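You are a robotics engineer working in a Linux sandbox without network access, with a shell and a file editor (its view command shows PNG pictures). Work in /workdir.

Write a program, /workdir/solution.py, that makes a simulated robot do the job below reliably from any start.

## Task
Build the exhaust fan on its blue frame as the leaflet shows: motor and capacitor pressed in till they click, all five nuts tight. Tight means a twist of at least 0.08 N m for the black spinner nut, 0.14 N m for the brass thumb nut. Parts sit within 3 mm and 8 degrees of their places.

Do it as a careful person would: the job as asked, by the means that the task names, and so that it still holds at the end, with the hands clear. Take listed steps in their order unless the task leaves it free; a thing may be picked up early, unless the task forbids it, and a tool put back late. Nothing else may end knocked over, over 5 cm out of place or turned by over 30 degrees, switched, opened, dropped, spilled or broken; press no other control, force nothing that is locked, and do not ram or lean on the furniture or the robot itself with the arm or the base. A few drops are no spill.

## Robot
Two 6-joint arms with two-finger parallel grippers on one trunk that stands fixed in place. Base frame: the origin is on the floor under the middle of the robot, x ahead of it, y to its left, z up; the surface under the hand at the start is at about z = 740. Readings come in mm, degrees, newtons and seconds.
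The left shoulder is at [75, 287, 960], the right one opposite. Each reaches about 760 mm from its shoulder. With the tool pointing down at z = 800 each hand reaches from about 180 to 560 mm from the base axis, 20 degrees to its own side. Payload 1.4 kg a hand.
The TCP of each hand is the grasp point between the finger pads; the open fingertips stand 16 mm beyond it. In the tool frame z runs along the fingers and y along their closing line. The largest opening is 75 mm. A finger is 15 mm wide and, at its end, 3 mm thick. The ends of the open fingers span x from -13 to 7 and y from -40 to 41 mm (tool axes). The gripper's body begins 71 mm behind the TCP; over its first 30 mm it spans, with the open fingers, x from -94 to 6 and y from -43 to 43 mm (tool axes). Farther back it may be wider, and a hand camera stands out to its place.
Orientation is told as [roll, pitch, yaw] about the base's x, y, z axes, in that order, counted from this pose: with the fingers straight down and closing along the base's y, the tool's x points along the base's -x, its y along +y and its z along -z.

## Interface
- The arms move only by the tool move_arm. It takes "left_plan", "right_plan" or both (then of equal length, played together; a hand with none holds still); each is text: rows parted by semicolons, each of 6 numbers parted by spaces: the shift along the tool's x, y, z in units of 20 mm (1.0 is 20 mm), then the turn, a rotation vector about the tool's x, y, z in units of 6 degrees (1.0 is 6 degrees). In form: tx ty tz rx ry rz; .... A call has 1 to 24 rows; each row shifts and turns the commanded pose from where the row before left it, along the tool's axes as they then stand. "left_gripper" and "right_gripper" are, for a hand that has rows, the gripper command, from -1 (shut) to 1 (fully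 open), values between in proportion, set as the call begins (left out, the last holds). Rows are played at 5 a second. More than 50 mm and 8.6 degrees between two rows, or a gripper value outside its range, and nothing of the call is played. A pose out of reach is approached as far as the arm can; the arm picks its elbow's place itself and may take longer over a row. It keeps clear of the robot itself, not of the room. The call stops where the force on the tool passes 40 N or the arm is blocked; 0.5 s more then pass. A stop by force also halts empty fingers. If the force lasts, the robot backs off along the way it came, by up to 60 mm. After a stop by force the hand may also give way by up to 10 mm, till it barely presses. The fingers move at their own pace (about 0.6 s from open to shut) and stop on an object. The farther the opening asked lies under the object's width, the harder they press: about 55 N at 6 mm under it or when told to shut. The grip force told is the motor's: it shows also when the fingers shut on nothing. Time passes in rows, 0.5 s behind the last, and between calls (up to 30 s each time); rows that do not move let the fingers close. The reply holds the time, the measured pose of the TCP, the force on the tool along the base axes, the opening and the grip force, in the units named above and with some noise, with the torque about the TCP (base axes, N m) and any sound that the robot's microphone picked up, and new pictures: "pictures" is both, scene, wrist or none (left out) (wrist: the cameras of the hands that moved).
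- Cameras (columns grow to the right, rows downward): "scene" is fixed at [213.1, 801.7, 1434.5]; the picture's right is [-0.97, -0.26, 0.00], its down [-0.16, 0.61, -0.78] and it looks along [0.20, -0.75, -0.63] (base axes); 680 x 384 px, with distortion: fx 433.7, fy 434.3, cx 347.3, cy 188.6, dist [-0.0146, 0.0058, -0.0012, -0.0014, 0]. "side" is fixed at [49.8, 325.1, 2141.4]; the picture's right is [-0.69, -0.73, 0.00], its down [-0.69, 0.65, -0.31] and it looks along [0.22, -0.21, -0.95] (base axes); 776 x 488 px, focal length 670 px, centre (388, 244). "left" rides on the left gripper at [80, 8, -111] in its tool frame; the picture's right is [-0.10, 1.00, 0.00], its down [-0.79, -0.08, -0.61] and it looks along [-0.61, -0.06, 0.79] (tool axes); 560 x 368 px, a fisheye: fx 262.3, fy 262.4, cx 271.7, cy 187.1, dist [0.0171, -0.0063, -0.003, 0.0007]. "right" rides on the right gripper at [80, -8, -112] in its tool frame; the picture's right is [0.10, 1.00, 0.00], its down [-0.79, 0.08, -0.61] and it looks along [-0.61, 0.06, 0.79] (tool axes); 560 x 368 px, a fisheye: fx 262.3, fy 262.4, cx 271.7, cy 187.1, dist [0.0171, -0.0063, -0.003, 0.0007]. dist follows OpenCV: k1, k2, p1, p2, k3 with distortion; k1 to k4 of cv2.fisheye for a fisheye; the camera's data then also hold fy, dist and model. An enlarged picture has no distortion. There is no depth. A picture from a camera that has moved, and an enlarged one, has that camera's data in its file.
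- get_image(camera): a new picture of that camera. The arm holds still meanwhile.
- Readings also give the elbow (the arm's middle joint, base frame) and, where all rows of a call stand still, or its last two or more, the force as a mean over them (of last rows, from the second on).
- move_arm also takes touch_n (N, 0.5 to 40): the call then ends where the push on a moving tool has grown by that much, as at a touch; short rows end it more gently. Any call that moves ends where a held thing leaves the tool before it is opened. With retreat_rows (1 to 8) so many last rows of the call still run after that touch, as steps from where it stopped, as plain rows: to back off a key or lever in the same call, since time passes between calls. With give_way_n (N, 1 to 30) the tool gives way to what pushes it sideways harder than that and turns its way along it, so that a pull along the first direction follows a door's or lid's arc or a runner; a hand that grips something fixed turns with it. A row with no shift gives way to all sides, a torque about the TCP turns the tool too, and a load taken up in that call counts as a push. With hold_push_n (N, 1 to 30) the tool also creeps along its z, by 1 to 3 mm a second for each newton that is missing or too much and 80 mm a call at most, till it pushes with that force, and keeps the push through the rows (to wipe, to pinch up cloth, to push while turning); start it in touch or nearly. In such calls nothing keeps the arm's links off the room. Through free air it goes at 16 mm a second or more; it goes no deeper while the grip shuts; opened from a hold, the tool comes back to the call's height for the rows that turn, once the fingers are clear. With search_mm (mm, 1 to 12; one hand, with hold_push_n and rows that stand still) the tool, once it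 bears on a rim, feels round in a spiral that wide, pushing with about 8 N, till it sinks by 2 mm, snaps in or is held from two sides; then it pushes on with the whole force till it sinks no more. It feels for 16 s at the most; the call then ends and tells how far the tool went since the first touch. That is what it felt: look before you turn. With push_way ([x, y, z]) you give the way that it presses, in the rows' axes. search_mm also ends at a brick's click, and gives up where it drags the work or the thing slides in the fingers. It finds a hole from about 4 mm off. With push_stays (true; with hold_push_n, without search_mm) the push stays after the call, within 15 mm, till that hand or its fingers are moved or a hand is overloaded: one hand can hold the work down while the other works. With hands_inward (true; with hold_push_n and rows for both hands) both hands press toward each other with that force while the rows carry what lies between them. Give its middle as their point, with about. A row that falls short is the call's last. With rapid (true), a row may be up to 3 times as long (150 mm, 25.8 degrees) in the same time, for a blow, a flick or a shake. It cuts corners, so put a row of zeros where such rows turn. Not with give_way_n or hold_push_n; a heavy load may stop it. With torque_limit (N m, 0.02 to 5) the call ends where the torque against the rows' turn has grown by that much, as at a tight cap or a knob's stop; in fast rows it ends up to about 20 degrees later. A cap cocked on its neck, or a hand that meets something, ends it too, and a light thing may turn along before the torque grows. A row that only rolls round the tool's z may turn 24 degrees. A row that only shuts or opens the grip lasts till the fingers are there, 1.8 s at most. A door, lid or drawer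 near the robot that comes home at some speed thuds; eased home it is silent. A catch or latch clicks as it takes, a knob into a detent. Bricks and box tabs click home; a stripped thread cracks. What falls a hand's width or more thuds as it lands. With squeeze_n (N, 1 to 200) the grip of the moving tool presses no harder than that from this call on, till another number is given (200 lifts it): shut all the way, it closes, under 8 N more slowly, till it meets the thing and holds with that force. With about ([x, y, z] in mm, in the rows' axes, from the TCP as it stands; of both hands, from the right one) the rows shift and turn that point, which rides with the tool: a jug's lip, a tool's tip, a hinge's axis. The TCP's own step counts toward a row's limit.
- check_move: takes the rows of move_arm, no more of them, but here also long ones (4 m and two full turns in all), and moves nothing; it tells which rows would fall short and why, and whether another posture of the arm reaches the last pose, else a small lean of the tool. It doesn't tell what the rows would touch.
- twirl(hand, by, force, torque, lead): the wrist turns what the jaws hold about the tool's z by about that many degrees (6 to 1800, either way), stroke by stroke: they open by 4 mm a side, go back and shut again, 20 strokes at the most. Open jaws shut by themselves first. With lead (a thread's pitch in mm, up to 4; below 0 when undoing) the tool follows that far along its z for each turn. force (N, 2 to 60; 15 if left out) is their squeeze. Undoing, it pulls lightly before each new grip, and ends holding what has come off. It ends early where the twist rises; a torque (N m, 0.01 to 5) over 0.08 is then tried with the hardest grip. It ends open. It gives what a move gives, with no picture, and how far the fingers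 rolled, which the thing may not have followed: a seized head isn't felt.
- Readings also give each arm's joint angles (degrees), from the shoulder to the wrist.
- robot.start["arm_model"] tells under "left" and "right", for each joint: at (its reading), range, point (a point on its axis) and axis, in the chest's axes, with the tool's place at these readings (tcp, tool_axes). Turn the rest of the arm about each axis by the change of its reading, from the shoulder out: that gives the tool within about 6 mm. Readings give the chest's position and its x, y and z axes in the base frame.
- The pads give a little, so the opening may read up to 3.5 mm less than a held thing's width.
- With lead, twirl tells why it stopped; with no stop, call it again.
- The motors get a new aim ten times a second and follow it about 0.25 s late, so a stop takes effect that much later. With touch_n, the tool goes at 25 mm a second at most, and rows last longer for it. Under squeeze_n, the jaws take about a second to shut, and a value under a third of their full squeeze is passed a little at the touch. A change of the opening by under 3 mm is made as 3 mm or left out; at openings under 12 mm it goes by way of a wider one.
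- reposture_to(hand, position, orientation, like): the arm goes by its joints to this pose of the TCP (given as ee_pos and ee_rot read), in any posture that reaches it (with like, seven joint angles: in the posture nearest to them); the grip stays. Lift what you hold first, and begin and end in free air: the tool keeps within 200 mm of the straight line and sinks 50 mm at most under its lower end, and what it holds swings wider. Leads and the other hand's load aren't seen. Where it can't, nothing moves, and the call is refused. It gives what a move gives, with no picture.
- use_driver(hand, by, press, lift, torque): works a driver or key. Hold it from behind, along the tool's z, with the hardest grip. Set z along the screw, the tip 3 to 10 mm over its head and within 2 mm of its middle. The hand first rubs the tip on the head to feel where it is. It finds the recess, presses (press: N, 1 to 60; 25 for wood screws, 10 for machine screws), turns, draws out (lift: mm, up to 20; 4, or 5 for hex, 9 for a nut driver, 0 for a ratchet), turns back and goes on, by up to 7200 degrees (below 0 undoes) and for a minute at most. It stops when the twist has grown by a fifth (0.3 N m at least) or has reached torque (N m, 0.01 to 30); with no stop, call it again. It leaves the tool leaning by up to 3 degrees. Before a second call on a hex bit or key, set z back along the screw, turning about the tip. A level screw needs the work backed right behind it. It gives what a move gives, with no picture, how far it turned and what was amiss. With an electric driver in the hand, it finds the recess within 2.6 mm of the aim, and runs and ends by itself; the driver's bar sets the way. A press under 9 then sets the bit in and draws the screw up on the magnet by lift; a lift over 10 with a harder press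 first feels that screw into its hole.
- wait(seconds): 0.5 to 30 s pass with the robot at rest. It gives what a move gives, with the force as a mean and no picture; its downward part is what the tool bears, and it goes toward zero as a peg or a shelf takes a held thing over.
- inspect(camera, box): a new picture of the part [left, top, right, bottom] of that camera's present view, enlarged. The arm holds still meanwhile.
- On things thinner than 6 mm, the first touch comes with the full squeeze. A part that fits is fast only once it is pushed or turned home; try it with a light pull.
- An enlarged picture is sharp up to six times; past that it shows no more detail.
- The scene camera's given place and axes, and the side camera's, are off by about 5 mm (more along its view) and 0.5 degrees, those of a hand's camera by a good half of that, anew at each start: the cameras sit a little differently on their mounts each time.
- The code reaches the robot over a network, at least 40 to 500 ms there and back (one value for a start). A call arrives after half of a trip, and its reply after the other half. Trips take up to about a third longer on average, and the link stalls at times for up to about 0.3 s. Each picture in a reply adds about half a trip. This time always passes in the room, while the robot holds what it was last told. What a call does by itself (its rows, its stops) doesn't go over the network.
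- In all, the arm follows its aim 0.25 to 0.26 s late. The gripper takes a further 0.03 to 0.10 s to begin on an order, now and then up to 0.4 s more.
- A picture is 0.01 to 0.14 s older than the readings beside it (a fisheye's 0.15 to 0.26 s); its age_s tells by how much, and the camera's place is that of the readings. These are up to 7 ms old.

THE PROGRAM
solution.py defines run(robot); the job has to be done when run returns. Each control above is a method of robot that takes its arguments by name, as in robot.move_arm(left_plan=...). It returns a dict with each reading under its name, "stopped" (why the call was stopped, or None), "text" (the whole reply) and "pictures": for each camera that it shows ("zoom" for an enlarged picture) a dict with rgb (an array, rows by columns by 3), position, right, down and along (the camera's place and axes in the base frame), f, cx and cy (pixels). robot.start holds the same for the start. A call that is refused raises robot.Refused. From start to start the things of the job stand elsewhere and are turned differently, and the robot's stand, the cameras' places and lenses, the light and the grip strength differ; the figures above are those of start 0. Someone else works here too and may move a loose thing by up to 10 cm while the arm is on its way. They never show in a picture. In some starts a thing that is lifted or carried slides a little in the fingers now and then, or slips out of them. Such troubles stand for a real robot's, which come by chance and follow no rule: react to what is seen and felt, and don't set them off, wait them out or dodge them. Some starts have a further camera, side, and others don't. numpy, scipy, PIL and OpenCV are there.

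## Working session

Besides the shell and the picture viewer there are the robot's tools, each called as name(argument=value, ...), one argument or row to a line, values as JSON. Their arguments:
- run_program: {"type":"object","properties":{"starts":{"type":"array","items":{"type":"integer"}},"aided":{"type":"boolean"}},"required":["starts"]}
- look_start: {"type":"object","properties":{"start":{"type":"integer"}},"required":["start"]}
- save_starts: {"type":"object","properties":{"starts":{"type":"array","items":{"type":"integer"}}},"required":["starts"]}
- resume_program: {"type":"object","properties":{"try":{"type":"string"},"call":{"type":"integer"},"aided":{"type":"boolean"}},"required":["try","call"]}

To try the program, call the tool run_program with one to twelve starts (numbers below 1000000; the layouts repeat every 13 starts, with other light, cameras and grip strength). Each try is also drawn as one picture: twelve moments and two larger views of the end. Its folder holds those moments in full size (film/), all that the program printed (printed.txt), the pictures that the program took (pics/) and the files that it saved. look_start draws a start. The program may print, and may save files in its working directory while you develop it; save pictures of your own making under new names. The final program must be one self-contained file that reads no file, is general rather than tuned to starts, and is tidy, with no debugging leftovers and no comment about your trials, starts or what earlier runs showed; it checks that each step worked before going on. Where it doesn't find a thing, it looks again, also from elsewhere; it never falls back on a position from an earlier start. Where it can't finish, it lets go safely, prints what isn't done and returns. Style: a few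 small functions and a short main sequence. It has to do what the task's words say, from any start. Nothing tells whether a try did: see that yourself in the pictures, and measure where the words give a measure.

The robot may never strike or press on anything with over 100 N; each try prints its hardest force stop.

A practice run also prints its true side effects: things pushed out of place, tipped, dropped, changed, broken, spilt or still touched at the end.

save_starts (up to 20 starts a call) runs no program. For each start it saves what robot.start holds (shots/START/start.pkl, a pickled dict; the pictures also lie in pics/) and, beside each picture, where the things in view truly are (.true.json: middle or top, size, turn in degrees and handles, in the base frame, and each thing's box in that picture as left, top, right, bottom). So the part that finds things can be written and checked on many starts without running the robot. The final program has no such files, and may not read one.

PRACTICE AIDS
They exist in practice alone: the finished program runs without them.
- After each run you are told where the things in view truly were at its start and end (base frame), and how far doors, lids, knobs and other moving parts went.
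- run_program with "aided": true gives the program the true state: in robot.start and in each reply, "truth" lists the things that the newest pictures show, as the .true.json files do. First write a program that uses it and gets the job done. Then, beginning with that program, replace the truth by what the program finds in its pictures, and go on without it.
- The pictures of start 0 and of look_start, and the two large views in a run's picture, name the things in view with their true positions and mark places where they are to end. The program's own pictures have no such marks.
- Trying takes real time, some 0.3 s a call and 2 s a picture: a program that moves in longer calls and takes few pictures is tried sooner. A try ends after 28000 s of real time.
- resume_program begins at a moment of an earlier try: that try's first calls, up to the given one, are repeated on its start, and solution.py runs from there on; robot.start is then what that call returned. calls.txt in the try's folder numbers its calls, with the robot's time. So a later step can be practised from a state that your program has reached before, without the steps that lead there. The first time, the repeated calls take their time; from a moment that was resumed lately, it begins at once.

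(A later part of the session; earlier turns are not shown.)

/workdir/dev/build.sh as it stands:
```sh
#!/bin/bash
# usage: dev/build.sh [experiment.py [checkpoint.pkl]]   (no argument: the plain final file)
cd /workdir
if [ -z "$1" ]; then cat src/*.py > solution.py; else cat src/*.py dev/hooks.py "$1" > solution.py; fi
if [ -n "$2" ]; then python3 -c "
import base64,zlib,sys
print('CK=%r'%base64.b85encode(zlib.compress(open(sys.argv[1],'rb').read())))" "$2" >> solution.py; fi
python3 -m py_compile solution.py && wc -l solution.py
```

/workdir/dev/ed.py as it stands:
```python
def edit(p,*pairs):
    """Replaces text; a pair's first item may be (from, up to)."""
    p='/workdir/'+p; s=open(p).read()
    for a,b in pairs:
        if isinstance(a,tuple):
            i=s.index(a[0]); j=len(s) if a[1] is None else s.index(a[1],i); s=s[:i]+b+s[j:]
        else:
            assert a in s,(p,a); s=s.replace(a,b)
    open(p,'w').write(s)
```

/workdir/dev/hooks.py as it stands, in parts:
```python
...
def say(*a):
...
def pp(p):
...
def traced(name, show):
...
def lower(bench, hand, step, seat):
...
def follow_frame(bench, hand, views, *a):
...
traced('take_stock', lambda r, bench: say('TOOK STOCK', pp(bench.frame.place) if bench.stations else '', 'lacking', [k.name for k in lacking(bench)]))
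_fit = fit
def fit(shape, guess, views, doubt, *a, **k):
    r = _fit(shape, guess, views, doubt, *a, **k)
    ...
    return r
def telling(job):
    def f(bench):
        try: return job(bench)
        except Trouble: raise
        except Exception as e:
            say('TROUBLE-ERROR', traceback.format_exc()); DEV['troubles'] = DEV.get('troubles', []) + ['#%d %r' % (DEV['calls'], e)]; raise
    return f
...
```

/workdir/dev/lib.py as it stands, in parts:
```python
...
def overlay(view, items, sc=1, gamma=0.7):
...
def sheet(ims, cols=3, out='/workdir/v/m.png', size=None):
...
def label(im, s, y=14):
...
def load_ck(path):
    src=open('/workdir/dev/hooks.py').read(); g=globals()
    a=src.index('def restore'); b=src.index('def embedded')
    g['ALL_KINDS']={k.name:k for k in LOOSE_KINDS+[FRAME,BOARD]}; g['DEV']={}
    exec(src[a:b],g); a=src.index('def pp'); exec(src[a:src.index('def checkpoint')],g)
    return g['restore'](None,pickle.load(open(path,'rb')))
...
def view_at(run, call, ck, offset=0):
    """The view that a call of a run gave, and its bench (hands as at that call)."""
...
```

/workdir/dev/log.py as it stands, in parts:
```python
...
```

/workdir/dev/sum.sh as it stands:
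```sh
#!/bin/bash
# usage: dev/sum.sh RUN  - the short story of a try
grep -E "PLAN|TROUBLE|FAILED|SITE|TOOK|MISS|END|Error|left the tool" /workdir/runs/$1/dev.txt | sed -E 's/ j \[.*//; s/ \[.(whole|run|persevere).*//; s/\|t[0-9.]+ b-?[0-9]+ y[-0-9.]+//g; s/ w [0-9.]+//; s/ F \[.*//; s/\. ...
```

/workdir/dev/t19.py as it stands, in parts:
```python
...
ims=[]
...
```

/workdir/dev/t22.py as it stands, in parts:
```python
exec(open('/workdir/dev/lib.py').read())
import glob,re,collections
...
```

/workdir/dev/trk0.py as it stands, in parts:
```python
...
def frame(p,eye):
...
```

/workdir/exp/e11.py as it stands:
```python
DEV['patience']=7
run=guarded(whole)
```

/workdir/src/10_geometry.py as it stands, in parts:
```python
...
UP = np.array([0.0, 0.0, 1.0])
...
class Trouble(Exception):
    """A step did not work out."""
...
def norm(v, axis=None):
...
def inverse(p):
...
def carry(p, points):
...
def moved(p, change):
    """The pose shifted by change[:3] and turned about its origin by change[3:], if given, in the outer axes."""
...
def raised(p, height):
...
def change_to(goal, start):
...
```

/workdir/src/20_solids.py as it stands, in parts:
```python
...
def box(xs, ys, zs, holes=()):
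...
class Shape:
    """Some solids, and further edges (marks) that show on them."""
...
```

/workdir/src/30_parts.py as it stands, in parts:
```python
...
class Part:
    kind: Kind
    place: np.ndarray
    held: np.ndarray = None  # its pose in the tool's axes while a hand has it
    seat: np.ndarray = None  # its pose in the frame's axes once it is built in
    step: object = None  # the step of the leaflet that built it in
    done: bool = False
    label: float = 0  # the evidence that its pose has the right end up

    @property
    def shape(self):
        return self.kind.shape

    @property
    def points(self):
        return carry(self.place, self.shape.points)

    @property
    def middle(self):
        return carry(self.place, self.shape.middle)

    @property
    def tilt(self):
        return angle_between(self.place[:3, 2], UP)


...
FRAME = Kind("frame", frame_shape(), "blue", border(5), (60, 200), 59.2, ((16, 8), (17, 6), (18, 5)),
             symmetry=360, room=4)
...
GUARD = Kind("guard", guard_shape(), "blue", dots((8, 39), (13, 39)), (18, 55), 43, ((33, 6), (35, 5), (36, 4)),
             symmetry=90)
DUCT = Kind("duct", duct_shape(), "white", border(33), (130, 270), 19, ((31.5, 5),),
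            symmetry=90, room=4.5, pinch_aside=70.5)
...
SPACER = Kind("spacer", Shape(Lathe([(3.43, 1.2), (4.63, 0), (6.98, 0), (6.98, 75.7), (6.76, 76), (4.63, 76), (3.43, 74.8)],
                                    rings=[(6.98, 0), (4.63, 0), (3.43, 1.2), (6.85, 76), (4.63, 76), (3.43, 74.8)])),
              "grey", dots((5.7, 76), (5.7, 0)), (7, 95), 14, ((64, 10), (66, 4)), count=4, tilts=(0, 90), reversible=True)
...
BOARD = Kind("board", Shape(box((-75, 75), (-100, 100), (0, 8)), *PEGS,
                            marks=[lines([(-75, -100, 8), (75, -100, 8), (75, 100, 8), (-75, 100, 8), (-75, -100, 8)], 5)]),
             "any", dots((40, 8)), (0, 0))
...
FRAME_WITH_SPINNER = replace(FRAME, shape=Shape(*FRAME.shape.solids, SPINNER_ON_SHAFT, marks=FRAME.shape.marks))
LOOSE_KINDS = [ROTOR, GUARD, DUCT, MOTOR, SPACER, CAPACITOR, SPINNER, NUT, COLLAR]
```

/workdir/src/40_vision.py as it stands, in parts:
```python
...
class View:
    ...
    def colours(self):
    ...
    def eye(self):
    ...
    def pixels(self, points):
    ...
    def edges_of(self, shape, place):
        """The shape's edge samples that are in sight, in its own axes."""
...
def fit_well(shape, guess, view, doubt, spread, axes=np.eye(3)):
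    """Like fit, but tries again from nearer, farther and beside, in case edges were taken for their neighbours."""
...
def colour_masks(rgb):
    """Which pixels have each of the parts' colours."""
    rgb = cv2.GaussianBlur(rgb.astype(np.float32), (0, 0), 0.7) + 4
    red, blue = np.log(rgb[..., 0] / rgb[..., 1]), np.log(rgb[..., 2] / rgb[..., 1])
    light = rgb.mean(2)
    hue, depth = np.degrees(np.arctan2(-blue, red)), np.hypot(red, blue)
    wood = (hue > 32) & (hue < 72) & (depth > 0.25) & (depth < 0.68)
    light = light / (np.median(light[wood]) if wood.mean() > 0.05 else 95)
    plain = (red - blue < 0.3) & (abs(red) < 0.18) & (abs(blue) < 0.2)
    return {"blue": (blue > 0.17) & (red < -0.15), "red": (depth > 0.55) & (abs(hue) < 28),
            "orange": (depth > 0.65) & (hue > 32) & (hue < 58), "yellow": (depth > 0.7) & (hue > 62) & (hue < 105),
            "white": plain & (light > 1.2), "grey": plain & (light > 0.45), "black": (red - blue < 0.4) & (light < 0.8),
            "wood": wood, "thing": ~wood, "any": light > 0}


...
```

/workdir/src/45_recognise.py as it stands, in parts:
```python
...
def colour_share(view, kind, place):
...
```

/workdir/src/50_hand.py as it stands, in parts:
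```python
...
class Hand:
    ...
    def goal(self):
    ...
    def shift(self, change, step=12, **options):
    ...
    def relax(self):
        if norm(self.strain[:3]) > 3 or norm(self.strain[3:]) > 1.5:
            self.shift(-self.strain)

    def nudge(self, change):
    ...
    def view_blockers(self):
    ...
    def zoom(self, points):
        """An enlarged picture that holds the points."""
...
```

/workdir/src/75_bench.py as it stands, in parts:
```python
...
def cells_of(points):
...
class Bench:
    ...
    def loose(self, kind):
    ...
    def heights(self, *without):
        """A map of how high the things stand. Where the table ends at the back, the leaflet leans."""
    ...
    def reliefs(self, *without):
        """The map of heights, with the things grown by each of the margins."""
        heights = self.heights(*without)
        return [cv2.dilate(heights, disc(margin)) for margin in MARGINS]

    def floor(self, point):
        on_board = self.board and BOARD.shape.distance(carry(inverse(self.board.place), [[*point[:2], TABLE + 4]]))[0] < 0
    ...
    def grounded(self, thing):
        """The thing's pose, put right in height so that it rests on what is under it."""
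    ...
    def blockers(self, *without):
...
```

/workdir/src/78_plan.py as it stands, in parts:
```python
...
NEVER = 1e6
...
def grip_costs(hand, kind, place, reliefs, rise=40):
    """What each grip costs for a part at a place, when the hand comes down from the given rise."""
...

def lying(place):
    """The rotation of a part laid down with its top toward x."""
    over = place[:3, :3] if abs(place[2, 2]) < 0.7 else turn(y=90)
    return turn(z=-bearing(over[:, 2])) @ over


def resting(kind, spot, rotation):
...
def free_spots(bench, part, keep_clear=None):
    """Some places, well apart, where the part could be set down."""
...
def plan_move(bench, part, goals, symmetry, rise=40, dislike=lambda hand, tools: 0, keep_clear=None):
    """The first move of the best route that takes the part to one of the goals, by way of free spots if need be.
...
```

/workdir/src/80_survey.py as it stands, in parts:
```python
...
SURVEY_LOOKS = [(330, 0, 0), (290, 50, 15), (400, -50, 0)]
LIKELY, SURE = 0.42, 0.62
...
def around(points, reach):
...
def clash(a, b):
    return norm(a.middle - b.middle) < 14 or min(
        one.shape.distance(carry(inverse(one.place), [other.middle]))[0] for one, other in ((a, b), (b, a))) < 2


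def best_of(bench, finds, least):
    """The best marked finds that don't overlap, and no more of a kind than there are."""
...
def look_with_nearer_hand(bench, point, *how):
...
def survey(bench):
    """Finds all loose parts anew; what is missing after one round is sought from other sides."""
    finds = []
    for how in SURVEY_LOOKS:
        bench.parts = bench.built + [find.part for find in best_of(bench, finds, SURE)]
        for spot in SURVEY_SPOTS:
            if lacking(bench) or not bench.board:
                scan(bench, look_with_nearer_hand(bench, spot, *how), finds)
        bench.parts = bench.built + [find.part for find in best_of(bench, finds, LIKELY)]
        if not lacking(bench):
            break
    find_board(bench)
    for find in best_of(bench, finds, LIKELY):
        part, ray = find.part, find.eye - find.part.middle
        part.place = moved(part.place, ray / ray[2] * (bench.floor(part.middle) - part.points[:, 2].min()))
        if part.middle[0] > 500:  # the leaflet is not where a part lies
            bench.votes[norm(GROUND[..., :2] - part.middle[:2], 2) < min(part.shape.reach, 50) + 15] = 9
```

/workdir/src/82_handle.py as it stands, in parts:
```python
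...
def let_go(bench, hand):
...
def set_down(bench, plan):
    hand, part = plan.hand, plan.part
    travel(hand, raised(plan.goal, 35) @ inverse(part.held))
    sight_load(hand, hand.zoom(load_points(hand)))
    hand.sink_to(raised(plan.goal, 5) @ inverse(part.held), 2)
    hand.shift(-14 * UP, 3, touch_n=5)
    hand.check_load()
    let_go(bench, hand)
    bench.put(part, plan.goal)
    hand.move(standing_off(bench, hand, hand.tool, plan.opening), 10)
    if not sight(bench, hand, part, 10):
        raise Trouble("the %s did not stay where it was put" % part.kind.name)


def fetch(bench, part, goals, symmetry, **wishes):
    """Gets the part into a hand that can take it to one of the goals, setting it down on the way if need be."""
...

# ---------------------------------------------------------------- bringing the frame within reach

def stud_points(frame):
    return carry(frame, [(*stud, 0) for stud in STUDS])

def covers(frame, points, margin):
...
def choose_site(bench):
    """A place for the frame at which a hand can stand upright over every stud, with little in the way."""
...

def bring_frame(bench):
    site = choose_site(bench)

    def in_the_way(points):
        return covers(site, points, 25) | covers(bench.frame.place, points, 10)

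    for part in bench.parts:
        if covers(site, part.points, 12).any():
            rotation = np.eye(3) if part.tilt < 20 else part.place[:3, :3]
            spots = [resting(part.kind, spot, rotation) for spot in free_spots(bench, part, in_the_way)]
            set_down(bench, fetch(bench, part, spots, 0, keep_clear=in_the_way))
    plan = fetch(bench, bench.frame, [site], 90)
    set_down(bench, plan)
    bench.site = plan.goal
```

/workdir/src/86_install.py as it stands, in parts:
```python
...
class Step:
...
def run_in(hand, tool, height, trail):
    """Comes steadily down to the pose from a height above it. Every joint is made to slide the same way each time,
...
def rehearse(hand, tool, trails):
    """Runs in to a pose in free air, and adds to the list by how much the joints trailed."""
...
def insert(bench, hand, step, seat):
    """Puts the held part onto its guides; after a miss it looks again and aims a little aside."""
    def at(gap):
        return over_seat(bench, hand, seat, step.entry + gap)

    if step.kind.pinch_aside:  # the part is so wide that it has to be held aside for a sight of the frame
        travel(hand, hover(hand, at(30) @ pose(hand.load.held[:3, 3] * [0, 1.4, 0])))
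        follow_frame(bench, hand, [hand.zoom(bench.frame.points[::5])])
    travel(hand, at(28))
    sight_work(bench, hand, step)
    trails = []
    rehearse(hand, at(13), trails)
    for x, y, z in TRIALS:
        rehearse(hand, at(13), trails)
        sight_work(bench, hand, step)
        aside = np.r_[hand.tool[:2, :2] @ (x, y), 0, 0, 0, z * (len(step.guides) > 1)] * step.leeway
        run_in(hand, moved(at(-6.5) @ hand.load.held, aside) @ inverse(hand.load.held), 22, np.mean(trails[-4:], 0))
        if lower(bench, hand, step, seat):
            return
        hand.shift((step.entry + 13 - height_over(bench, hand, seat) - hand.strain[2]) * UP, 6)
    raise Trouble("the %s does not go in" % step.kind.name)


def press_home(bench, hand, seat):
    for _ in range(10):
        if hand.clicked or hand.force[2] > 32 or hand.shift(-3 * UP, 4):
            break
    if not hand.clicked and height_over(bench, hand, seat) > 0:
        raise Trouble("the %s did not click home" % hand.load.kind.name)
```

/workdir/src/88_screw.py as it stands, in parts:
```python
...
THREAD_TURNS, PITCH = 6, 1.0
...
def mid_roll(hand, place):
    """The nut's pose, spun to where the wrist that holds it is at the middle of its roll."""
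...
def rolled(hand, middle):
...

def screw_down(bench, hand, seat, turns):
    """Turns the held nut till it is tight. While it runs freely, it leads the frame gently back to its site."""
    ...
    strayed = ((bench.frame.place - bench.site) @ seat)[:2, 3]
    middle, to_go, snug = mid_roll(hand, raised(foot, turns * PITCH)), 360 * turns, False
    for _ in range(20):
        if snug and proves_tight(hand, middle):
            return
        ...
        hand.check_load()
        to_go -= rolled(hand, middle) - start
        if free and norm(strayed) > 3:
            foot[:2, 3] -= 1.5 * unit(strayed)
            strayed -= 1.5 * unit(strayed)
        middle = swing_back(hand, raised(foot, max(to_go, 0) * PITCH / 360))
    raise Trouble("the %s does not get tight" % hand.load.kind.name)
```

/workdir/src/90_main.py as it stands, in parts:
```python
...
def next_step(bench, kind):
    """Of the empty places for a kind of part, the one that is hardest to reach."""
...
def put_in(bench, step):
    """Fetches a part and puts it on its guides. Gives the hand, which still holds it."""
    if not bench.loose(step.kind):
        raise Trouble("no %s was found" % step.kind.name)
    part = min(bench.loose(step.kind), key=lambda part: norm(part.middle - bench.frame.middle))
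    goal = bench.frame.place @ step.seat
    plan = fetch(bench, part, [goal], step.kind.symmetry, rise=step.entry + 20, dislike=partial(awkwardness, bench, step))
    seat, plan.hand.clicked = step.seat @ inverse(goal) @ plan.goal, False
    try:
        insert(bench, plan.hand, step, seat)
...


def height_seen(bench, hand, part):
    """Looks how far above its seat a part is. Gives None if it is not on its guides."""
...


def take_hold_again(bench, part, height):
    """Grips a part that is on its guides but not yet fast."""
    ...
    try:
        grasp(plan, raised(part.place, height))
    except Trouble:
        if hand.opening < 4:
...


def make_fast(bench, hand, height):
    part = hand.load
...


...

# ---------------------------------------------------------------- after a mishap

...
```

```bash
cd /workdir && cat > /tmp/e.py <<'E'
import sys; sys.path.insert(0,'/workdir/dev')
from ed import edit
edit('src/30_parts.py',
 ("    done: bool = False\n", "    rise: float = 0  # how far above its seat it still is\n    done: bool = False\n"),
 ("LOOSE_KINDS =", "FAN = replace(FRAME, shape=Shape(box((-86, 86), (-86, 86), (0, 104))))\nLOOSE_KINDS ="))
edit('src/75_bench.py',
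 ("""        heights = self.heights(*without)
        return sum(""", """        heights = self.heights(*without)
        for shape, place in self.blockers(*without):
            cv2.fillConvexPoly(heights, cv2.convexHull(np.int32(np.c_[cells_of(carry(place, shape.points))[::-1]])), 0)
        return sum("""))
edit('src/50_hand.py',
 ("            self.shift(-self.strain)\n", "            self.shift(-self.strain - np.r_[2 * UP, 0, 0, 0])\n"))
edit('src/78_plan.py',
 ("def lying(place):", '''def can_grip(bench, kind, place, reliefs):
    return any(grip_costs(hand, kind, place, reliefs).min() < NEVER for hand in bench.hands)


def lying(place):'''))
edit('src/82_handle.py',
 ("    hand.shift(-14 * UP, 3, touch_n=5)\n", "    hand.shift((change_to(plan.goal, hand.tool @ part.held)[2] - 4) * UP, 3)\n"),
 ("""

# ---------------------------------------------------------------- bringing the frame within reach
""", '''

def put_aside(bench, part, keep_clear, will_do=lambda kind, place: True):
    rotation = np.eye(3) if part.tilt < 20 else part.place[:3, :3]
    spots = [resting(part.kind, spot, rotation) for spot in free_spots(bench, part, keep_clear)]
    goals = [spot for spot in spots if will_do(part.kind, spot)] or spots
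    set_down(bench, fetch(bench, part, goals, 0, keep_clear=keep_clear))


def within_grasp(bench, part):
    return can_grip(bench, part.kind, bench.grounded(part), bench.reliefs(part))


def make_room(bench, part):
    """Takes the loose things next to a part away, till the fingers can get at it."""
    def near(points):
        return norm(points[..., :2] - part.middle[:2], -1) < part.shape.reach + 70

    for other in sorted(bench.parts, key=lambda other: norm(other.points - part.middle, 1).min()):
        if other is not part and other.seat is None and near(other.points).any():
            if not within_grasp(bench, part) and within_grasp(bench, other):
                put_aside(bench, other, near)


# ---------------------------------------------------------------- bringing the frame within reach
'''),
 (("def bring_frame(bench):", None), '''def clear_site(bench, site):
    """Takes away the parts that lie on the site, or so near it that the fan would keep the fingers from them."""
    def in_the_way(points):
        return covers(site, points, 25) | covers(bench.frame.place, points, 10)

    future = copy(bench)
    future.frame, future.parts = Part(FAN, site), []
    stays_in_reach = partial(can_grip, bench, reliefs=future.reliefs())
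    for part in sorted(bench.parts, key=lambda part: -part.shape.reach):
        if part.seat is None and part.kind not in (DUCT, GUARD, SPACER) and covers(site, part.points, 100).any():
            if covers(site, part.points, 12).any() or not stays_in_reach(part.kind, bench.grounded(part)):
                make_room(bench, part)
                put_aside(bench, part, in_the_way, stays_in_reach)


def bring_frame(bench):
    site = choose_site(bench)
    clear_site(bench, site)
    make_room(bench, bench.frame)
    plan = fetch(bench, bench.frame, [site], 90)
    set_down(bench, plan)
    bench.site = plan.goal
'''))
edit('src/86_install.py',
 ("    trails = []\n    rehearse(hand, at(13), trails)\n", "    trails, drift = [], np.zeros(2)\n    rehearse(hand, at(13), trails)\n"),
 (("        run_in(hand, moved(at(-6.5)", "        if lower("), """        aim = moved(at(-6.5) @ hand.load.held, aside)
        run_in(hand, moved(aim, np.r_[-drift, 0]) @ inverse(hand.load.held), 22, np.mean(trails[-4:], 0))
        drift = np.clip(drift + 0.5 * change_to(hand.tool @ hand.load.held, aim)[:2], -3, 3)
"""),
 ('''        raise Trouble("the %s did not click home" % hand.load.kind.name)
''','''        raise Trouble("the %s did not click home" % hand.load.kind.name)
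    hand.load.rise = 0
'''))
edit('src/88_screw.py',
 ("def screw_down(bench, hand, seat, turns):", "def screw_down(bench, hand, seat):"),
 ("    middle, to_go, snug = mid_roll(hand, raised(foot, turns * PITCH)), 360 * turns, False\n",
  "    to_go, snug = 360 * min(hand.load.rise / PITCH, THREAD_TURNS), False\n    middle = mid_roll(hand, raised(foot, to_go * PITCH / 360))\n"),
 ("        to_go -= rolled(hand, middle) - start\n", "        to_go -= rolled(hand, middle) - start\n        hand.load.rise = max(to_go, 0) * PITCH / 360\n"),
 ("raised(foot, max(to_go, 0) * PITCH / 360))", "raised(foot, hand.load.rise))"))
edit('src/90_main.py',
 ("    part = min(bench.loose(step.kind), key=lambda part: norm(part.middle - bench.frame.middle))\n",
  "    part = min(bench.loose(step.kind), key=lambda part: (not within_grasp(bench, part), norm(part.middle - bench.frame.middle)))\n    make_room(bench, part)\n"),
 ("    seat, plan.hand.clicked = step.seat @ inverse(goal) @ plan.goal, False\n", "    seat, part.rise, plan.hand.clicked = step.seat @ inverse(goal) @ plan.goal, step.stall, False\n"),
 (("def height_seen(", "def take_hold_again"), '''def shows_on_guides(bench, hand, part):
    view = hand.zoom(np.vstack([around(bench.frame.points[::5], 15), part.points]))
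    follow_frame(bench, hand, [view], 45, 24)
    view.blockers = hand.view_blockers() + bench.blockers(part)
    place, share = fit_well(part.shape, raised(part.place, part.rise), view, [1, 1, 3, 0.5, 0.5, 2], 8)
    return share * colour_share(view, part.kind, place) > 0.3 and len(view.edges_of(part.shape, place)) > 25


def check_on_guides(bench, part):
    """Looks at a part from several sides; if it never shows where it was put, it counts as loose again."""
    if not any(shows_on_guides(bench, look_with_nearer_hand(bench, part.middle, *how), part) for how in SURVEY_LOOKS):
        part.seat = part.step = None
        raise Trouble("the %s is not in its place" % part.kind.name)


'''),
 ("def take_hold_again(bench, part, height):", "def take_hold_again(bench, part):"),
 ("raised(part.place, height))\n    except", "raised(part.place, part.rise))\n    except"),
 (("def make_fast(", "# ---------------------------------------------------------------- after a mishap"), '''def make_fast(bench, hand):
    part = hand.load
    if part.step.snaps:
        press_home(bench, hand, part.seat)
    if part.step.screws:
        screw_down(bench, hand, part.seat)
    let_go(bench, hand)
    hand.shift(45 * UP)
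    if not shows_on_guides(bench, hand, part):
        check_on_guides(bench, part)
    part.done = True


def install(bench, kind):
    """Builds in the next part of a kind, or finishes the one that a mishap left half done."""
    part = next((part for part in bench.built if not part.done), None)
    if not part:
        return make_fast(bench, put_in(bench, next_step(bench, kind)))
    check_on_guides(bench, part)
    if part.step.stall:
        make_fast(bench, take_hold_again(bench, part))
    part.done = True


'''))
edit('dev/hooks.py',
 (("_fit = fit\n", "def telling"), '''traced('shows_on_guides', lambda r, bench, hand, part: say('  SEAT' if r else '  SEAT-MISS', part.kind.name, r))
traced('put_aside', lambda r, bench, part, *a: say('  PUT ASIDE', part.kind.name))
'''))
E
python3 /tmp/e.py && sed -n 40,120p src/10_geometry.py | grep -n "def moved" -A8; cat > dev/t24.py <<'E'
exec(open('/workdir/dev/lib.py').read())
import glob
for f in sorted(glob.glob('runs/04[123]*/ck_*_j2.pkl')):
    b=load_ck(f); t=time.time(); site=choose_site(b); out=[]
    def put_aside(bench, part, keep_clear, will_do=lambda k,p: True):
        rotation = np.eye(3) if part.tilt < 20 else part.place[:3, :3]
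        spots = [resting(part.kind, spot, rotation) for spot in free_spots(bench, part, keep_clear)]
        goals = [spot for spot in spots if will_do(part.kind, spot)] or spots
        try:
            p=plan_move(bench,part,goals,0,keep_clear=keep_clear); out.append('%s %s->%s%s (%d/%d)'%(part.kind.name,part.middle[:2].round(),p.goal[:2,3].round(),'' if p.final else ' via',len(goals),len(spots))); part.place=p.goal
        except Trouble as e: out.append('FAIL %s %s'%(part.kind.name,part.middle[:2].round()))
    clear_site(b,site); make_room(b,b.frame)
    print(f.split('/')[1],site[:2,3],*out,'%.0fs'%(time.time()-t),[p.kind.name for p in b.parts if not within_grasp(b,p)])
E
python3 dev/t24.py
```

```text
40:def moved(p, change):
41-    """The pose shifted by change[:3] and turned about its origin by change[3:], if given, in the outer axes."""
42-    return pose(p[:3, 3] + change[:3], turn(*change[3:]) @ p[:3, :3])
43-
44-
45-def raised(p, height):
46-    return moved(p, height * UP)
47-
48-
041_start18 [345. 140.] rotor [330. 130.]->[ 340. -258.] (2/2) 4s []
041_start22 [315.  90.] rotor [319. 127.]->[ 294. -310.] (2/2) 1s []
041_start4 [340. -20.] rotor [323.  -6.]->[ 618. -360.] (1/1) 1s []
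041_start7 [325. -10.] rotor [279.  26.]->[ 464. -310.] (2/2) thumb nut [385. -13.]->[272. 124.] (8/9) collar [278. -73.]->[ 434. -156.] (9/10) 6s []
042_start0 [325.  50.] rotor [273.  63.]->[ 554. -278.] (1/1) 2s []
042_start11 [325.  60.] rotor [268.  86.]->[ 466. -320.] (2/2) 2s []
042_start2 [375.   0.] rotor [392.   8.]->[526. 208.] (2/2) 1s []
042_start4 [350. -20.] rotor [324.  -7.]->[ 618. -362.] (1/1) 1s []
043_start1 [310.  70.] rotor [284. 115.]->[ 312. -326.] (4/4) collar [307.  27.]->[ 422. -118.] (9/9) 4s []
043_start11 [340.  50.] rotor [266.  85.]->[ 466. -320.] (2/2) 2s []
043_start3 [320.  60.] rotor [286. 161.]->[ 280. -336.] (3/3) thumb nut [294.  44.]->[ 378. -294.] (8/8) 4s ['collar', 'thumb nut']
043_start4 [345. -20.] rotor [321.  -8.]->[ 616. -362.] (1/1) 1s []
```

```bash
cd /workdir && cat > dev/t25.py <<'E'
exec(open('/workdir/dev/lib.py').read())
import glob
b=load_ck(glob.glob('runs/043_start3/ck_*_j2.pkl')[0]); site=choose_site(b)
future = copy(b); future.frame, future.parts = Part(FAN, site), []
rel=future.reliefs()
for p in b.things: print(p.kind.name,pp(p.place),p.kind not in (BOARD,) and within_grasp(b,p),p.kind not in (BOARD,) and can_grip(b,p.kind,b.grounded(p),rel))
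print(pp(site))
E
python3 dev/t25.py; dev/sum.sh 043_start3 | head -20; ls runs/043_start3/*.png runs/043_start3/film | head -20
```

```text
frame [463.9 114.5 740.0|t0.0 b0 y-89.8] True True
collar [466.5 -168.1 740.1|t0.4 b137 y-0.0] False True
duct [301.5 341.6 740.8|t0.7 b-53 y81.0] True True
thumb nut [518.0 -146.5 740.0|t0.3 b36 y-0.0] True True
rotor [286.1 161.1 740.3|t0.3 b-105 y-0.0] True True
guard [519.7 354.7 740.9|t0.5 b-55 y5.4] True True
spinner nut [601.6 -58.1 740.0|t0.3 b170 y0.0] True True
thumb nut [457.4 -124.1 740.0|t0.1 b-177 y-0.0] True True
spacer [367.6 -220.7 748.1|t0.7 b53 y-0.1] True True
spacer [371.3 -117.1 748.0|t0.2 b-131 y0.0] True True
motor [434.4 -43.3 764.8|t89.9 b14 y104.3] True True
thumb nut [294.2 44.1 740.0|t0.2 b-86 y0.0] True False
spacer [366.6 -170.9 748.1|t0.4 b68 y-0.1] True True
spacer [370.2 -67.1 748.0|t0.2 b-154 y0.0] True True
capacitor [576.4 223.1 750.8|t91.1 b-70 y40.6] True True
thumb nut [458.5 -182.4 751.3|t89.7 b136 y-173.1] False True
board [320.5 -146.1 737.6|t0.4 b8 y1.5] False False
[320.0 60.0 740.0|t0.0 b0 y0.0]
 173 #100 SITE [320 60 740]
 173 #100 PLAN rotor right final [286 161 740] -> [280 -336 740] lean 0 -> 0
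 214 #131 PLAN thumb nut right final [294 44 740] -> [376 -292 740] lean 0 -> 0
 224 #135 TROUBLE the thumb nut is not where it was
 336 #196 TOOK STOCK [464 117 739] lacking []
 336 #196 SITE [325 60 740]
 336 #196 PLAN frame left final [464 117 739] -> [325 60 740] lean 5 -> 5
 606 #344 PLAN motor right via [431 -42 764] -> [492 -76 764] lean 15 -> 15
 651 #376 PLAN motor left via [494 -75 764] -> [262 204 740] lean 50 -> 40
 711 #411 PLAN motor left final [262 204 739] -> [324 62 745] lean 1 -> 0
 764 #446 PLAN capacitor left via [586 183 749] -> [440 -71 749] lean 24 -> 24
 776 #450 PLAN capacitor left via [582 216 749] -> [462 140 750] lean 23 -> 3
 820 #481 PLAN capacitor right via [463 140 751] -> [386 -304 740] lean 45 -> 45
 871 #514 PLAN capacitor right final [386 -300 738] -> [376 60 746] lean 14 -> 15
 921 #550 PLAN collar right final [462 -166 740] -> [323 64 785] lean 0 -> 0
 963 #582 PLAN rotor right final [278 -336 740] -> [321 65 797] lean 10 -> 10
1007 #616 PLAN spinner nut right via [597 -57 740] -> [454 0 740] lean 40 -> 40
1045 #648 PLAN spinner nut left final [448 -0 737] -> [323 64 827] lean 0 -> 0
1088 #678   LOWER MISS rel [ 1  1 10. ] [ 0 -0  0. ]
1212 #718 PLAN spacer right final [367 -66 748] -> [392 -1 745] lean 15 -> 15
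runs/043_start3/film.png

runs/043_start3/film:
00_0s.png
01_48s.png
02_113s.png
03_162s.png
04_266s.png
05_416s.png
06_661s.png
07_859s.png
08_1061s.png
09_1252s.png
10_1550s.png
11_1864s.png
```

```bash
cd /workdir && python3 - <<'E'
import json,glob
f=sorted(glob.glob('shots/3/pics/*scene*.true.json'))[0]
d=json.load(open(f))
for t in (d if isinstance(d,list) else d.get('things',d)):
    if any(w in t['name'] for w in ('nut','collar')): print(t['name'],t.get('centre'),t.get('tilt'))
E
grep -n "examine\|PARTS" runs/043_start3/dev.txt | head -40 | cut -c1-120
```

```text
yellow shaft collar [469.0, -168.0, 746.0] 0
black spinner nut [605.0, -59.0, 749.0] 0
brass thumb nut [302.0, 39.0, 747.0] 0
brass thumb nut [533.0, -140.0, 747.0] 0
brass thumb nut [263.0, -58.0, 755.0] 0
brass thumb nut [460.0, -124.0, 747.0] 0
18:  69.7 #47   examine duct mark 0.97 [301.5 341.8 739.9|t0.7 b-53 y81.0] 
19:  69.7 #48   examine rotor mark 0.89 [286.1 160.3 738.4|t0.3 b-105 y-0.0] 
20:  69.7 #49   examine motor mark 0.30 [525.3 315.2 763.3|t89.8 b114 y-157.3] 
21:  69.7 #49   examine spacer mark 0.33 [509.2 297.7 748.6|t0.4 b-79 y-0.0] 
22:  69.7 #49   examine capacitor mark 0.37 [540.0 355.1 749.8|t90.3 b-71 y102.3] 
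23:  69.7 #50   examine spacer mark 0.23 [601.2 151.3 755.1|t89.9 b109 y118.9] 
24:  69.7 #50   examine capacitor mark 0.68 [578.6 222.4 748.5|t91.1 b-70 y40.6] 
25:  69.7 #50   examine spinner nut mark 0.15 [567.8 210.9 753.3|t90.1 b14 y-148.7] 
26:  69.7 #51   examine spacer mark 0.25 [502.5 331.7 754.9|t89.9 b-140 y-153.9] 
27:  69.7 #51   examine spinner nut mark 0.30 [469.4 318.5 753.0|t89.4 b-67 y-27.8] 
28:  69.7 #52   examine spacer mark 0.26 [433.2 416.6 754.7|t90.0 b-31 y-127.1] 
29:  69.7 #52   examine spinner nut mark 0.27 [440.0 412.4 752.7|t89.8 b36 y34.7] 
30:  69.7 #53   examine spacer mark 0.43 [513.2 291.9 755.0|t90.2 b96 y-46.7] 
31:  69.7 #54   examine spacer mark 0.40 [482.3 335.3 748.4|t0.4 b65 y0.0] 
32:  69.7 #55   examine spacer mark 0.58 [496.6 318.3 754.9|t90.2 b142 y9.0] 
33:  69.7 #56   examine spacer mark 0.21 [412.4 287.8 748.2|t0.0 b176 y0.0] 
34:  69.7 #57   examine thumb nut mark 0.74 [294.2 44.0 739.8|t0.2 b-86 y0.0] 
35:  69.7 #57   examine collar mark 0.31 [292.7 46.0 748.6|t90.3 b-63 y85.1] 
36: 101.9 #61   examine guard mark 0.88 [520.5 355.3 738.6|t0.5 b-55 y5.4] 
37: 101.9 #62   examine motor mark 0.61 [431.1 -39.6 763.1|t90.9 b13 y101.5] 
38: 113.8 #66   examine motor mark 0.74 [434.4 -43.2 765.0|t89.9 b14 y104.3] 
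39: 113.8 #67   examine spacer mark 0.28 [562.8 -107.7 754.7|t90.1 b58 y-151.0] 
40: 113.8 #67   examine spinner nut mark 0.87 [599.9 -56.6 742.2|t0.3 b170 y0.0] 
41: 113.8 #68   examine spacer mark 0.70 [370.0 -68.4 746.5|t0.2 b-154 y0.0] 
42: 113.8 #69   examine spacer mark 0.75 [371.1 -118.6 746.6|t0.2 b-131 y0.0] 
43: 113.8 #70   examine thumb nut mark 0.85 [456.9 -122.1 742.2|t0.1 b-177 y-0.0] 
44: 113.8 #70   examine collar mark 0.34 [457.8 -122.2 748.4|t90.2 b-94 y110.8] 
45: 113.8 #71   examine thumb nut mark 0.92 [530.3 -139.0 741.3|t0.2 b107 y0.0] 
46: 113.8 #71   examine collar mark 0.31 [534.2 -139.4 748.0|t89.8 b141 y112.3] 
47: 113.8 #72   examine thumb nut mark 0.45 [474.1 -162.3 751.4|t90.9 b-165 y-48.7] 
48: 113.8 #72   examine collar mark 0.98 [466.5 -167.9 740.3|t0.4 b137 y-0.0] 
49: 136.8 #76   examine spacer mark 0.19 [188.4 41.4 748.2|t0.2 b142 y0.0] 
50: 147.4 #81   examine spacer mark 0.71 [367.0 -170.9 746.9|t0.4 b68 y-0.1] 
51: 147.4 #82   examine spacer mark 0.77 [367.9 -220.9 747.1|t0.7 b53 y-0.1] 
52: 157.4 #89   examine thumb nut mark 0.78 [447.0 -129.7 738.5|t0.2 b50 y0.0] 
53: 157.4 #90   examine thumb nut mark 0.44 [458.6 -182.4 751.2|t89.7 b136 y-173.1] 
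54: 157.4 #91   examine thumb nut mark 0.96 [518.9 -145.7 738.5|t0.3 b36 y-0.0] 
55: 173.4 #100 PARTS lacking [] 
78: 183.8 #104   examine rotor mark 0.90 [289.1 158.1 740.8|t0.1 b-88 y0.0] moved [ 3.  -3.   0.6 -0.2  0.1  0. ]
79: 188.8 #110   examine rotor mark 0.86 [286.4 159.5 741.0|t0.1 b42 y0.1] moved [-2.7  1.3  0.9 -0.2  0.1  0. ]
```

```bash
cd /workdir && python3 dev/log.py 043_start3 72 92 0 | grep -n "get_im" | cut -c1-150; grep -n "examine thumb" runs/043_start3/dev.txt | cut -c1-110 | sed -n 7,30p; cat > dev/t26.py <<'E'
exec(open('/workdir/dev/lib.py').read())
L=pickle.load(open('runs/043_start3/log.pkl','rb')); ims=[]
for i in range(72,92):
    if L[i-1][0]=='get_image':
        v,b,h=view_at('043_start3',i,'ck_100_j2.pkl')
        im=overlay(v,[]); u=v.pixels([263,-58,755])[0]; cv2.circle(im,tuple(u.astype(int)),16,(0,0,255),1); 
        ims.append(label(im,'%d %s'%(i,h.side)))
sheet(ims[:4],2)
E
python3 dev/t26.py
```

```text
4:75 get_image {'camera': 'left'} [(array([ 253.9,  103.6, 1053.1]), 0.198)]
10:80 get_image {'camera': 'right'} [(array([ 281.1, -170.3, 1061.7]), 0.16)]
16:85 get_image {'camera': 'right'} [(array([ 252. , -317.5, 1066.2]), 0.163)]
20:88 get_image {'camera': 'right'} [(array([ 348.7, -307.8, 1048. ]), 0.177)]
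54: 157.4 #91   examine thumb nut mark 0.96 [518.9 -145.7 738.5|t0.3 b36 y-0.0] 
88: 224.0 #135   examine thumb nut mark 0.00 None 
89: 224.0 #135   examine thumb nut mark 0.00 None 
90: 224.0 #135   examine thumb nut mark 0.00 None 
107: 241.2 #153   examine thumb nut mark 0.97 [219.0 14.9 740.1|t0.2 b-107 y0.0] 
115: 283.7 #165   examine thumb nut mark 0.85 [457.2 -121.4 742.1|t0.0 b116 y-0.0] 
117: 283.7 #166   examine thumb nut mark 0.89 [530.4 -137.8 741.4|t0.3 b106 y0.0] 
119: 283.7 #167   examine thumb nut mark 0.45 [474.1 -161.0 751.2|t90.6 b-164 y-49.0] 
124: 309.5 #178   examine thumb nut mark 0.85 [450.1 -127.7 739.0|t0.2 b-25 y-0.0] 
126: 322.1 #186   examine thumb nut mark 0.42 [458.8 -182.0 751.5|t90.1 b136 y-39.2] 
127: 322.1 #187   examine thumb nut mark 0.96 [519.2 -145.2 739.0|t0.3 b37 y-0.0] 
180: 450.1 #285   examine thumb nut mark 0.97 [217.5 18.9 739.5|t0.2 b-102 y0.0] 
190: 513.9 #298   examine thumb nut mark 0.87 [453.6 -122.0 741.0|t0.1 b86 y-0.0] 
192: 513.9 #299   examine thumb nut mark 0.89 [526.4 -138.1 740.9|t0.1 b107 y-0.0] 
194: 513.9 #300   examine thumb nut mark 0.41 [452.5 -161.2 751.1|t90.1 b13 y-157.8] 
201: 551.9 #313   examine thumb nut mark 0.50 [451.9 -182.1 751.3|t90.2 b88 y-58.8] 
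203: 564.4 #321   examine thumb nut mark 0.41 [458.1 -182.3 751.2|t89.8 b136 y-168.4] 
204: 564.4 #322   examine thumb nut mark 0.76 [446.4 -130.1 738.4|t0.2 b93 y-0.0] 
205: 564.4 #323   examine thumb nut mark 0.91 [518.4 -146.4 738.7|t0.3 b51 y0.0] 
206: 594.5 #340   examine thumb nut mark 0.87 [260.3 -56.7 750.3|t0.1 b102 y0.0] 
506:1502.6 #925   examine thumb nut mark 0.93 [214.8 16.0 739.8|t0.2 b-95 y0.0] 
507:1512.8 #932   examine thumb nut mark 0.86 [454.6 -121.8 742.1|t0.1 b-134 y-0.0] 
508:1512.8 #933   examine thumb nut mark 0.90 [527.9 -139.1 741.2|t0.2 b124 y-0.0] 
509:1533.6 #944   examine thumb nut mark 0.73 [246.5 -56.7 740.4|t0.1 b-26 y0.0] 
```

View /workdir/v/m.png

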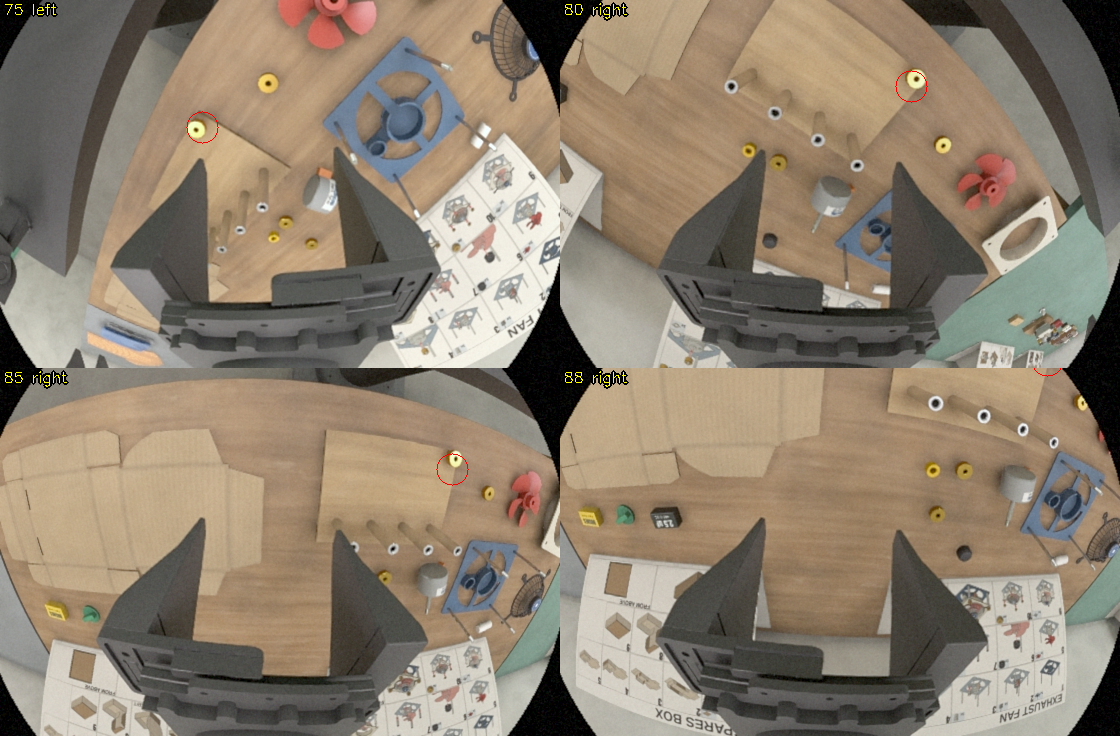

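```bash
cd /workdir && cat > dev/t26.py <<'E'
exec(open('/workdir/dev/lib.py').read())
ims=[]
for i,c in ((75,(196,129)),(80,(356,79)),(85,(456,91))):
    v,b,h=view_at('043_start3',i,'ck_100_j2.pkl')
    rgb=cv2.GaussianBlur(v.rgb.astype(np.float32),(0,0),0.7)+4
    red,blue=np.log(rgb[...,0]/rgb[...,1]),np.log(rgb[...,2]/rgb[...,1]); hue,depth=np.degrees(np.arctan2(-blue,red)),np.hypot(red,blue)
    L=rgb.mean(2)/np.median(rgb.mean(2)[v.colours['wood']])
    x,y=c
    for dx in (-8,-6,-4,4,6,8): print(i,rgb[y,x+dx].round(),'hue %.0f depth %.2f L %.2f'%(hue[y,x+dx],depth[y,x+dx],L[y,x+dx]))
    new=(depth>0.3)&(hue>76)&(hue<105)&(L>1.3)
    im=overlay(v,[]); im[v.colours['yellow']]=(255,0,255); im[new&~v.colours['yellow']]=(0,255,0); ims.append(im)
sheet(ims[:2],2)
E
python3 dev/t26.py
```

```text
75 [242. 245. 165.] hue 92 depth 0.40 L 1.76
75 [247. 259. 176.] hue 97 depth 0.39 L 1.84
75 [236. 240. 152.] hue 92 depth 0.45 L 1.69
75 [246. 255. 153.] hue 94 depth 0.51 L 1.76
75 [247. 257. 151.] hue 94 depth 0.53 L 1.76
75 [207. 191. 105.] hue 82 depth 0.60 L 1.35
80 [226. 215. 133.] hue 84 depth 0.49 L 1.80
80 [242. 239. 146.] hue 89 depth 0.49 L 1.97
80 [231. 224. 137.] hue 86 depth 0.49 L 1.86
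80 [229. 227. 164.] hue 89 depth 0.33 L 1.94
80 [244. 247. 182.] hue 92 depth 0.30 L 2.11
80 [234. 224. 163.] hue 82 depth 0.32 L 1.95
85 [113.  78.  20.] hue 75 depth 1.41 L 0.59
85 [225. 216. 141.] hue 85 depth 0.43 L 1.63
85 [244. 249. 169.] hue 93 depth 0.39 L 1.85
85 [245. 247. 172.] hue 92 depth 0.36 L 1.86
85 [173. 152. 104.] hue 71 depth 0.41 L 1.20
85 [146. 115.  87.] hue 50 depth 0.37 L 0.97
```

View /workdir/v/m.png

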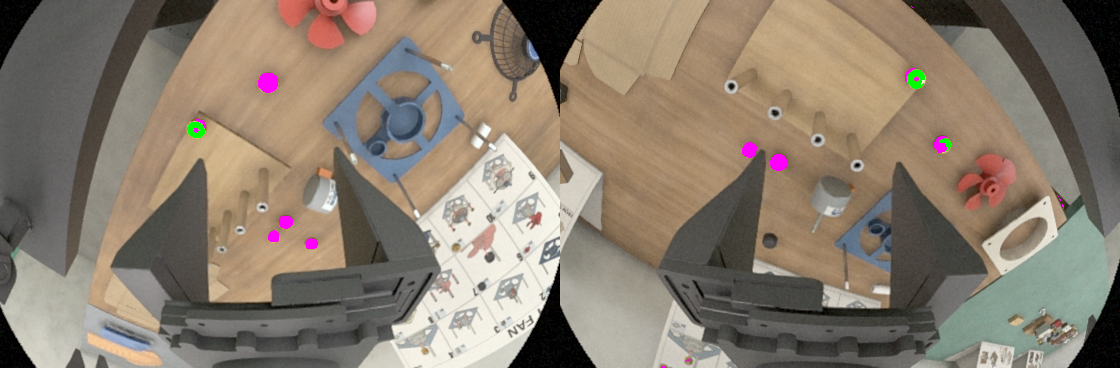

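```bash
cd /workdir && cat > /tmp/e.py <<'E'
import sys; sys.path.insert(0,'/workdir/dev')
from ed import edit
edit('src/40_vision.py',
 ('''    return {"blue": (blue''', '''    glint = (depth > 0.25) & (hue > 76) & (hue < 110) & (light > 1.3)  # of brass
    return {"blue": (blue'''),
 ('"yellow": (depth > 0.7) & (hue > 62) & (hue < 105),', '"yellow": (depth > 0.7) & (hue > 62) & (hue < 105) | glint,'))
edit('src/80_survey.py',
 ("norm(a.middle - b.middle) < 14", "norm(a.middle - b.middle) < 19"),
 ("    for how in SURVEY_LOOKS:\n        bench.parts", "    for how, least in zip(SURVEY_LOOKS, (SURE, (SURE + LIKELY) / 2, LIKELY)):\n        bench.parts"),
 ("best_of(bench, finds, LIKELY)]\n", "best_of(bench, finds, least)]\n"),
 ("    for find in best_of(bench, finds, LIKELY):", "    for find in best_of(bench, finds, least):"),
 ("what is missing after one round is sought from other sides", "what is missing or doubtful after one round is sought from other sides"))
E
python3 /tmp/e.py && dev/build.sh exp/e11.py
```

```text
2297 solution.py
```

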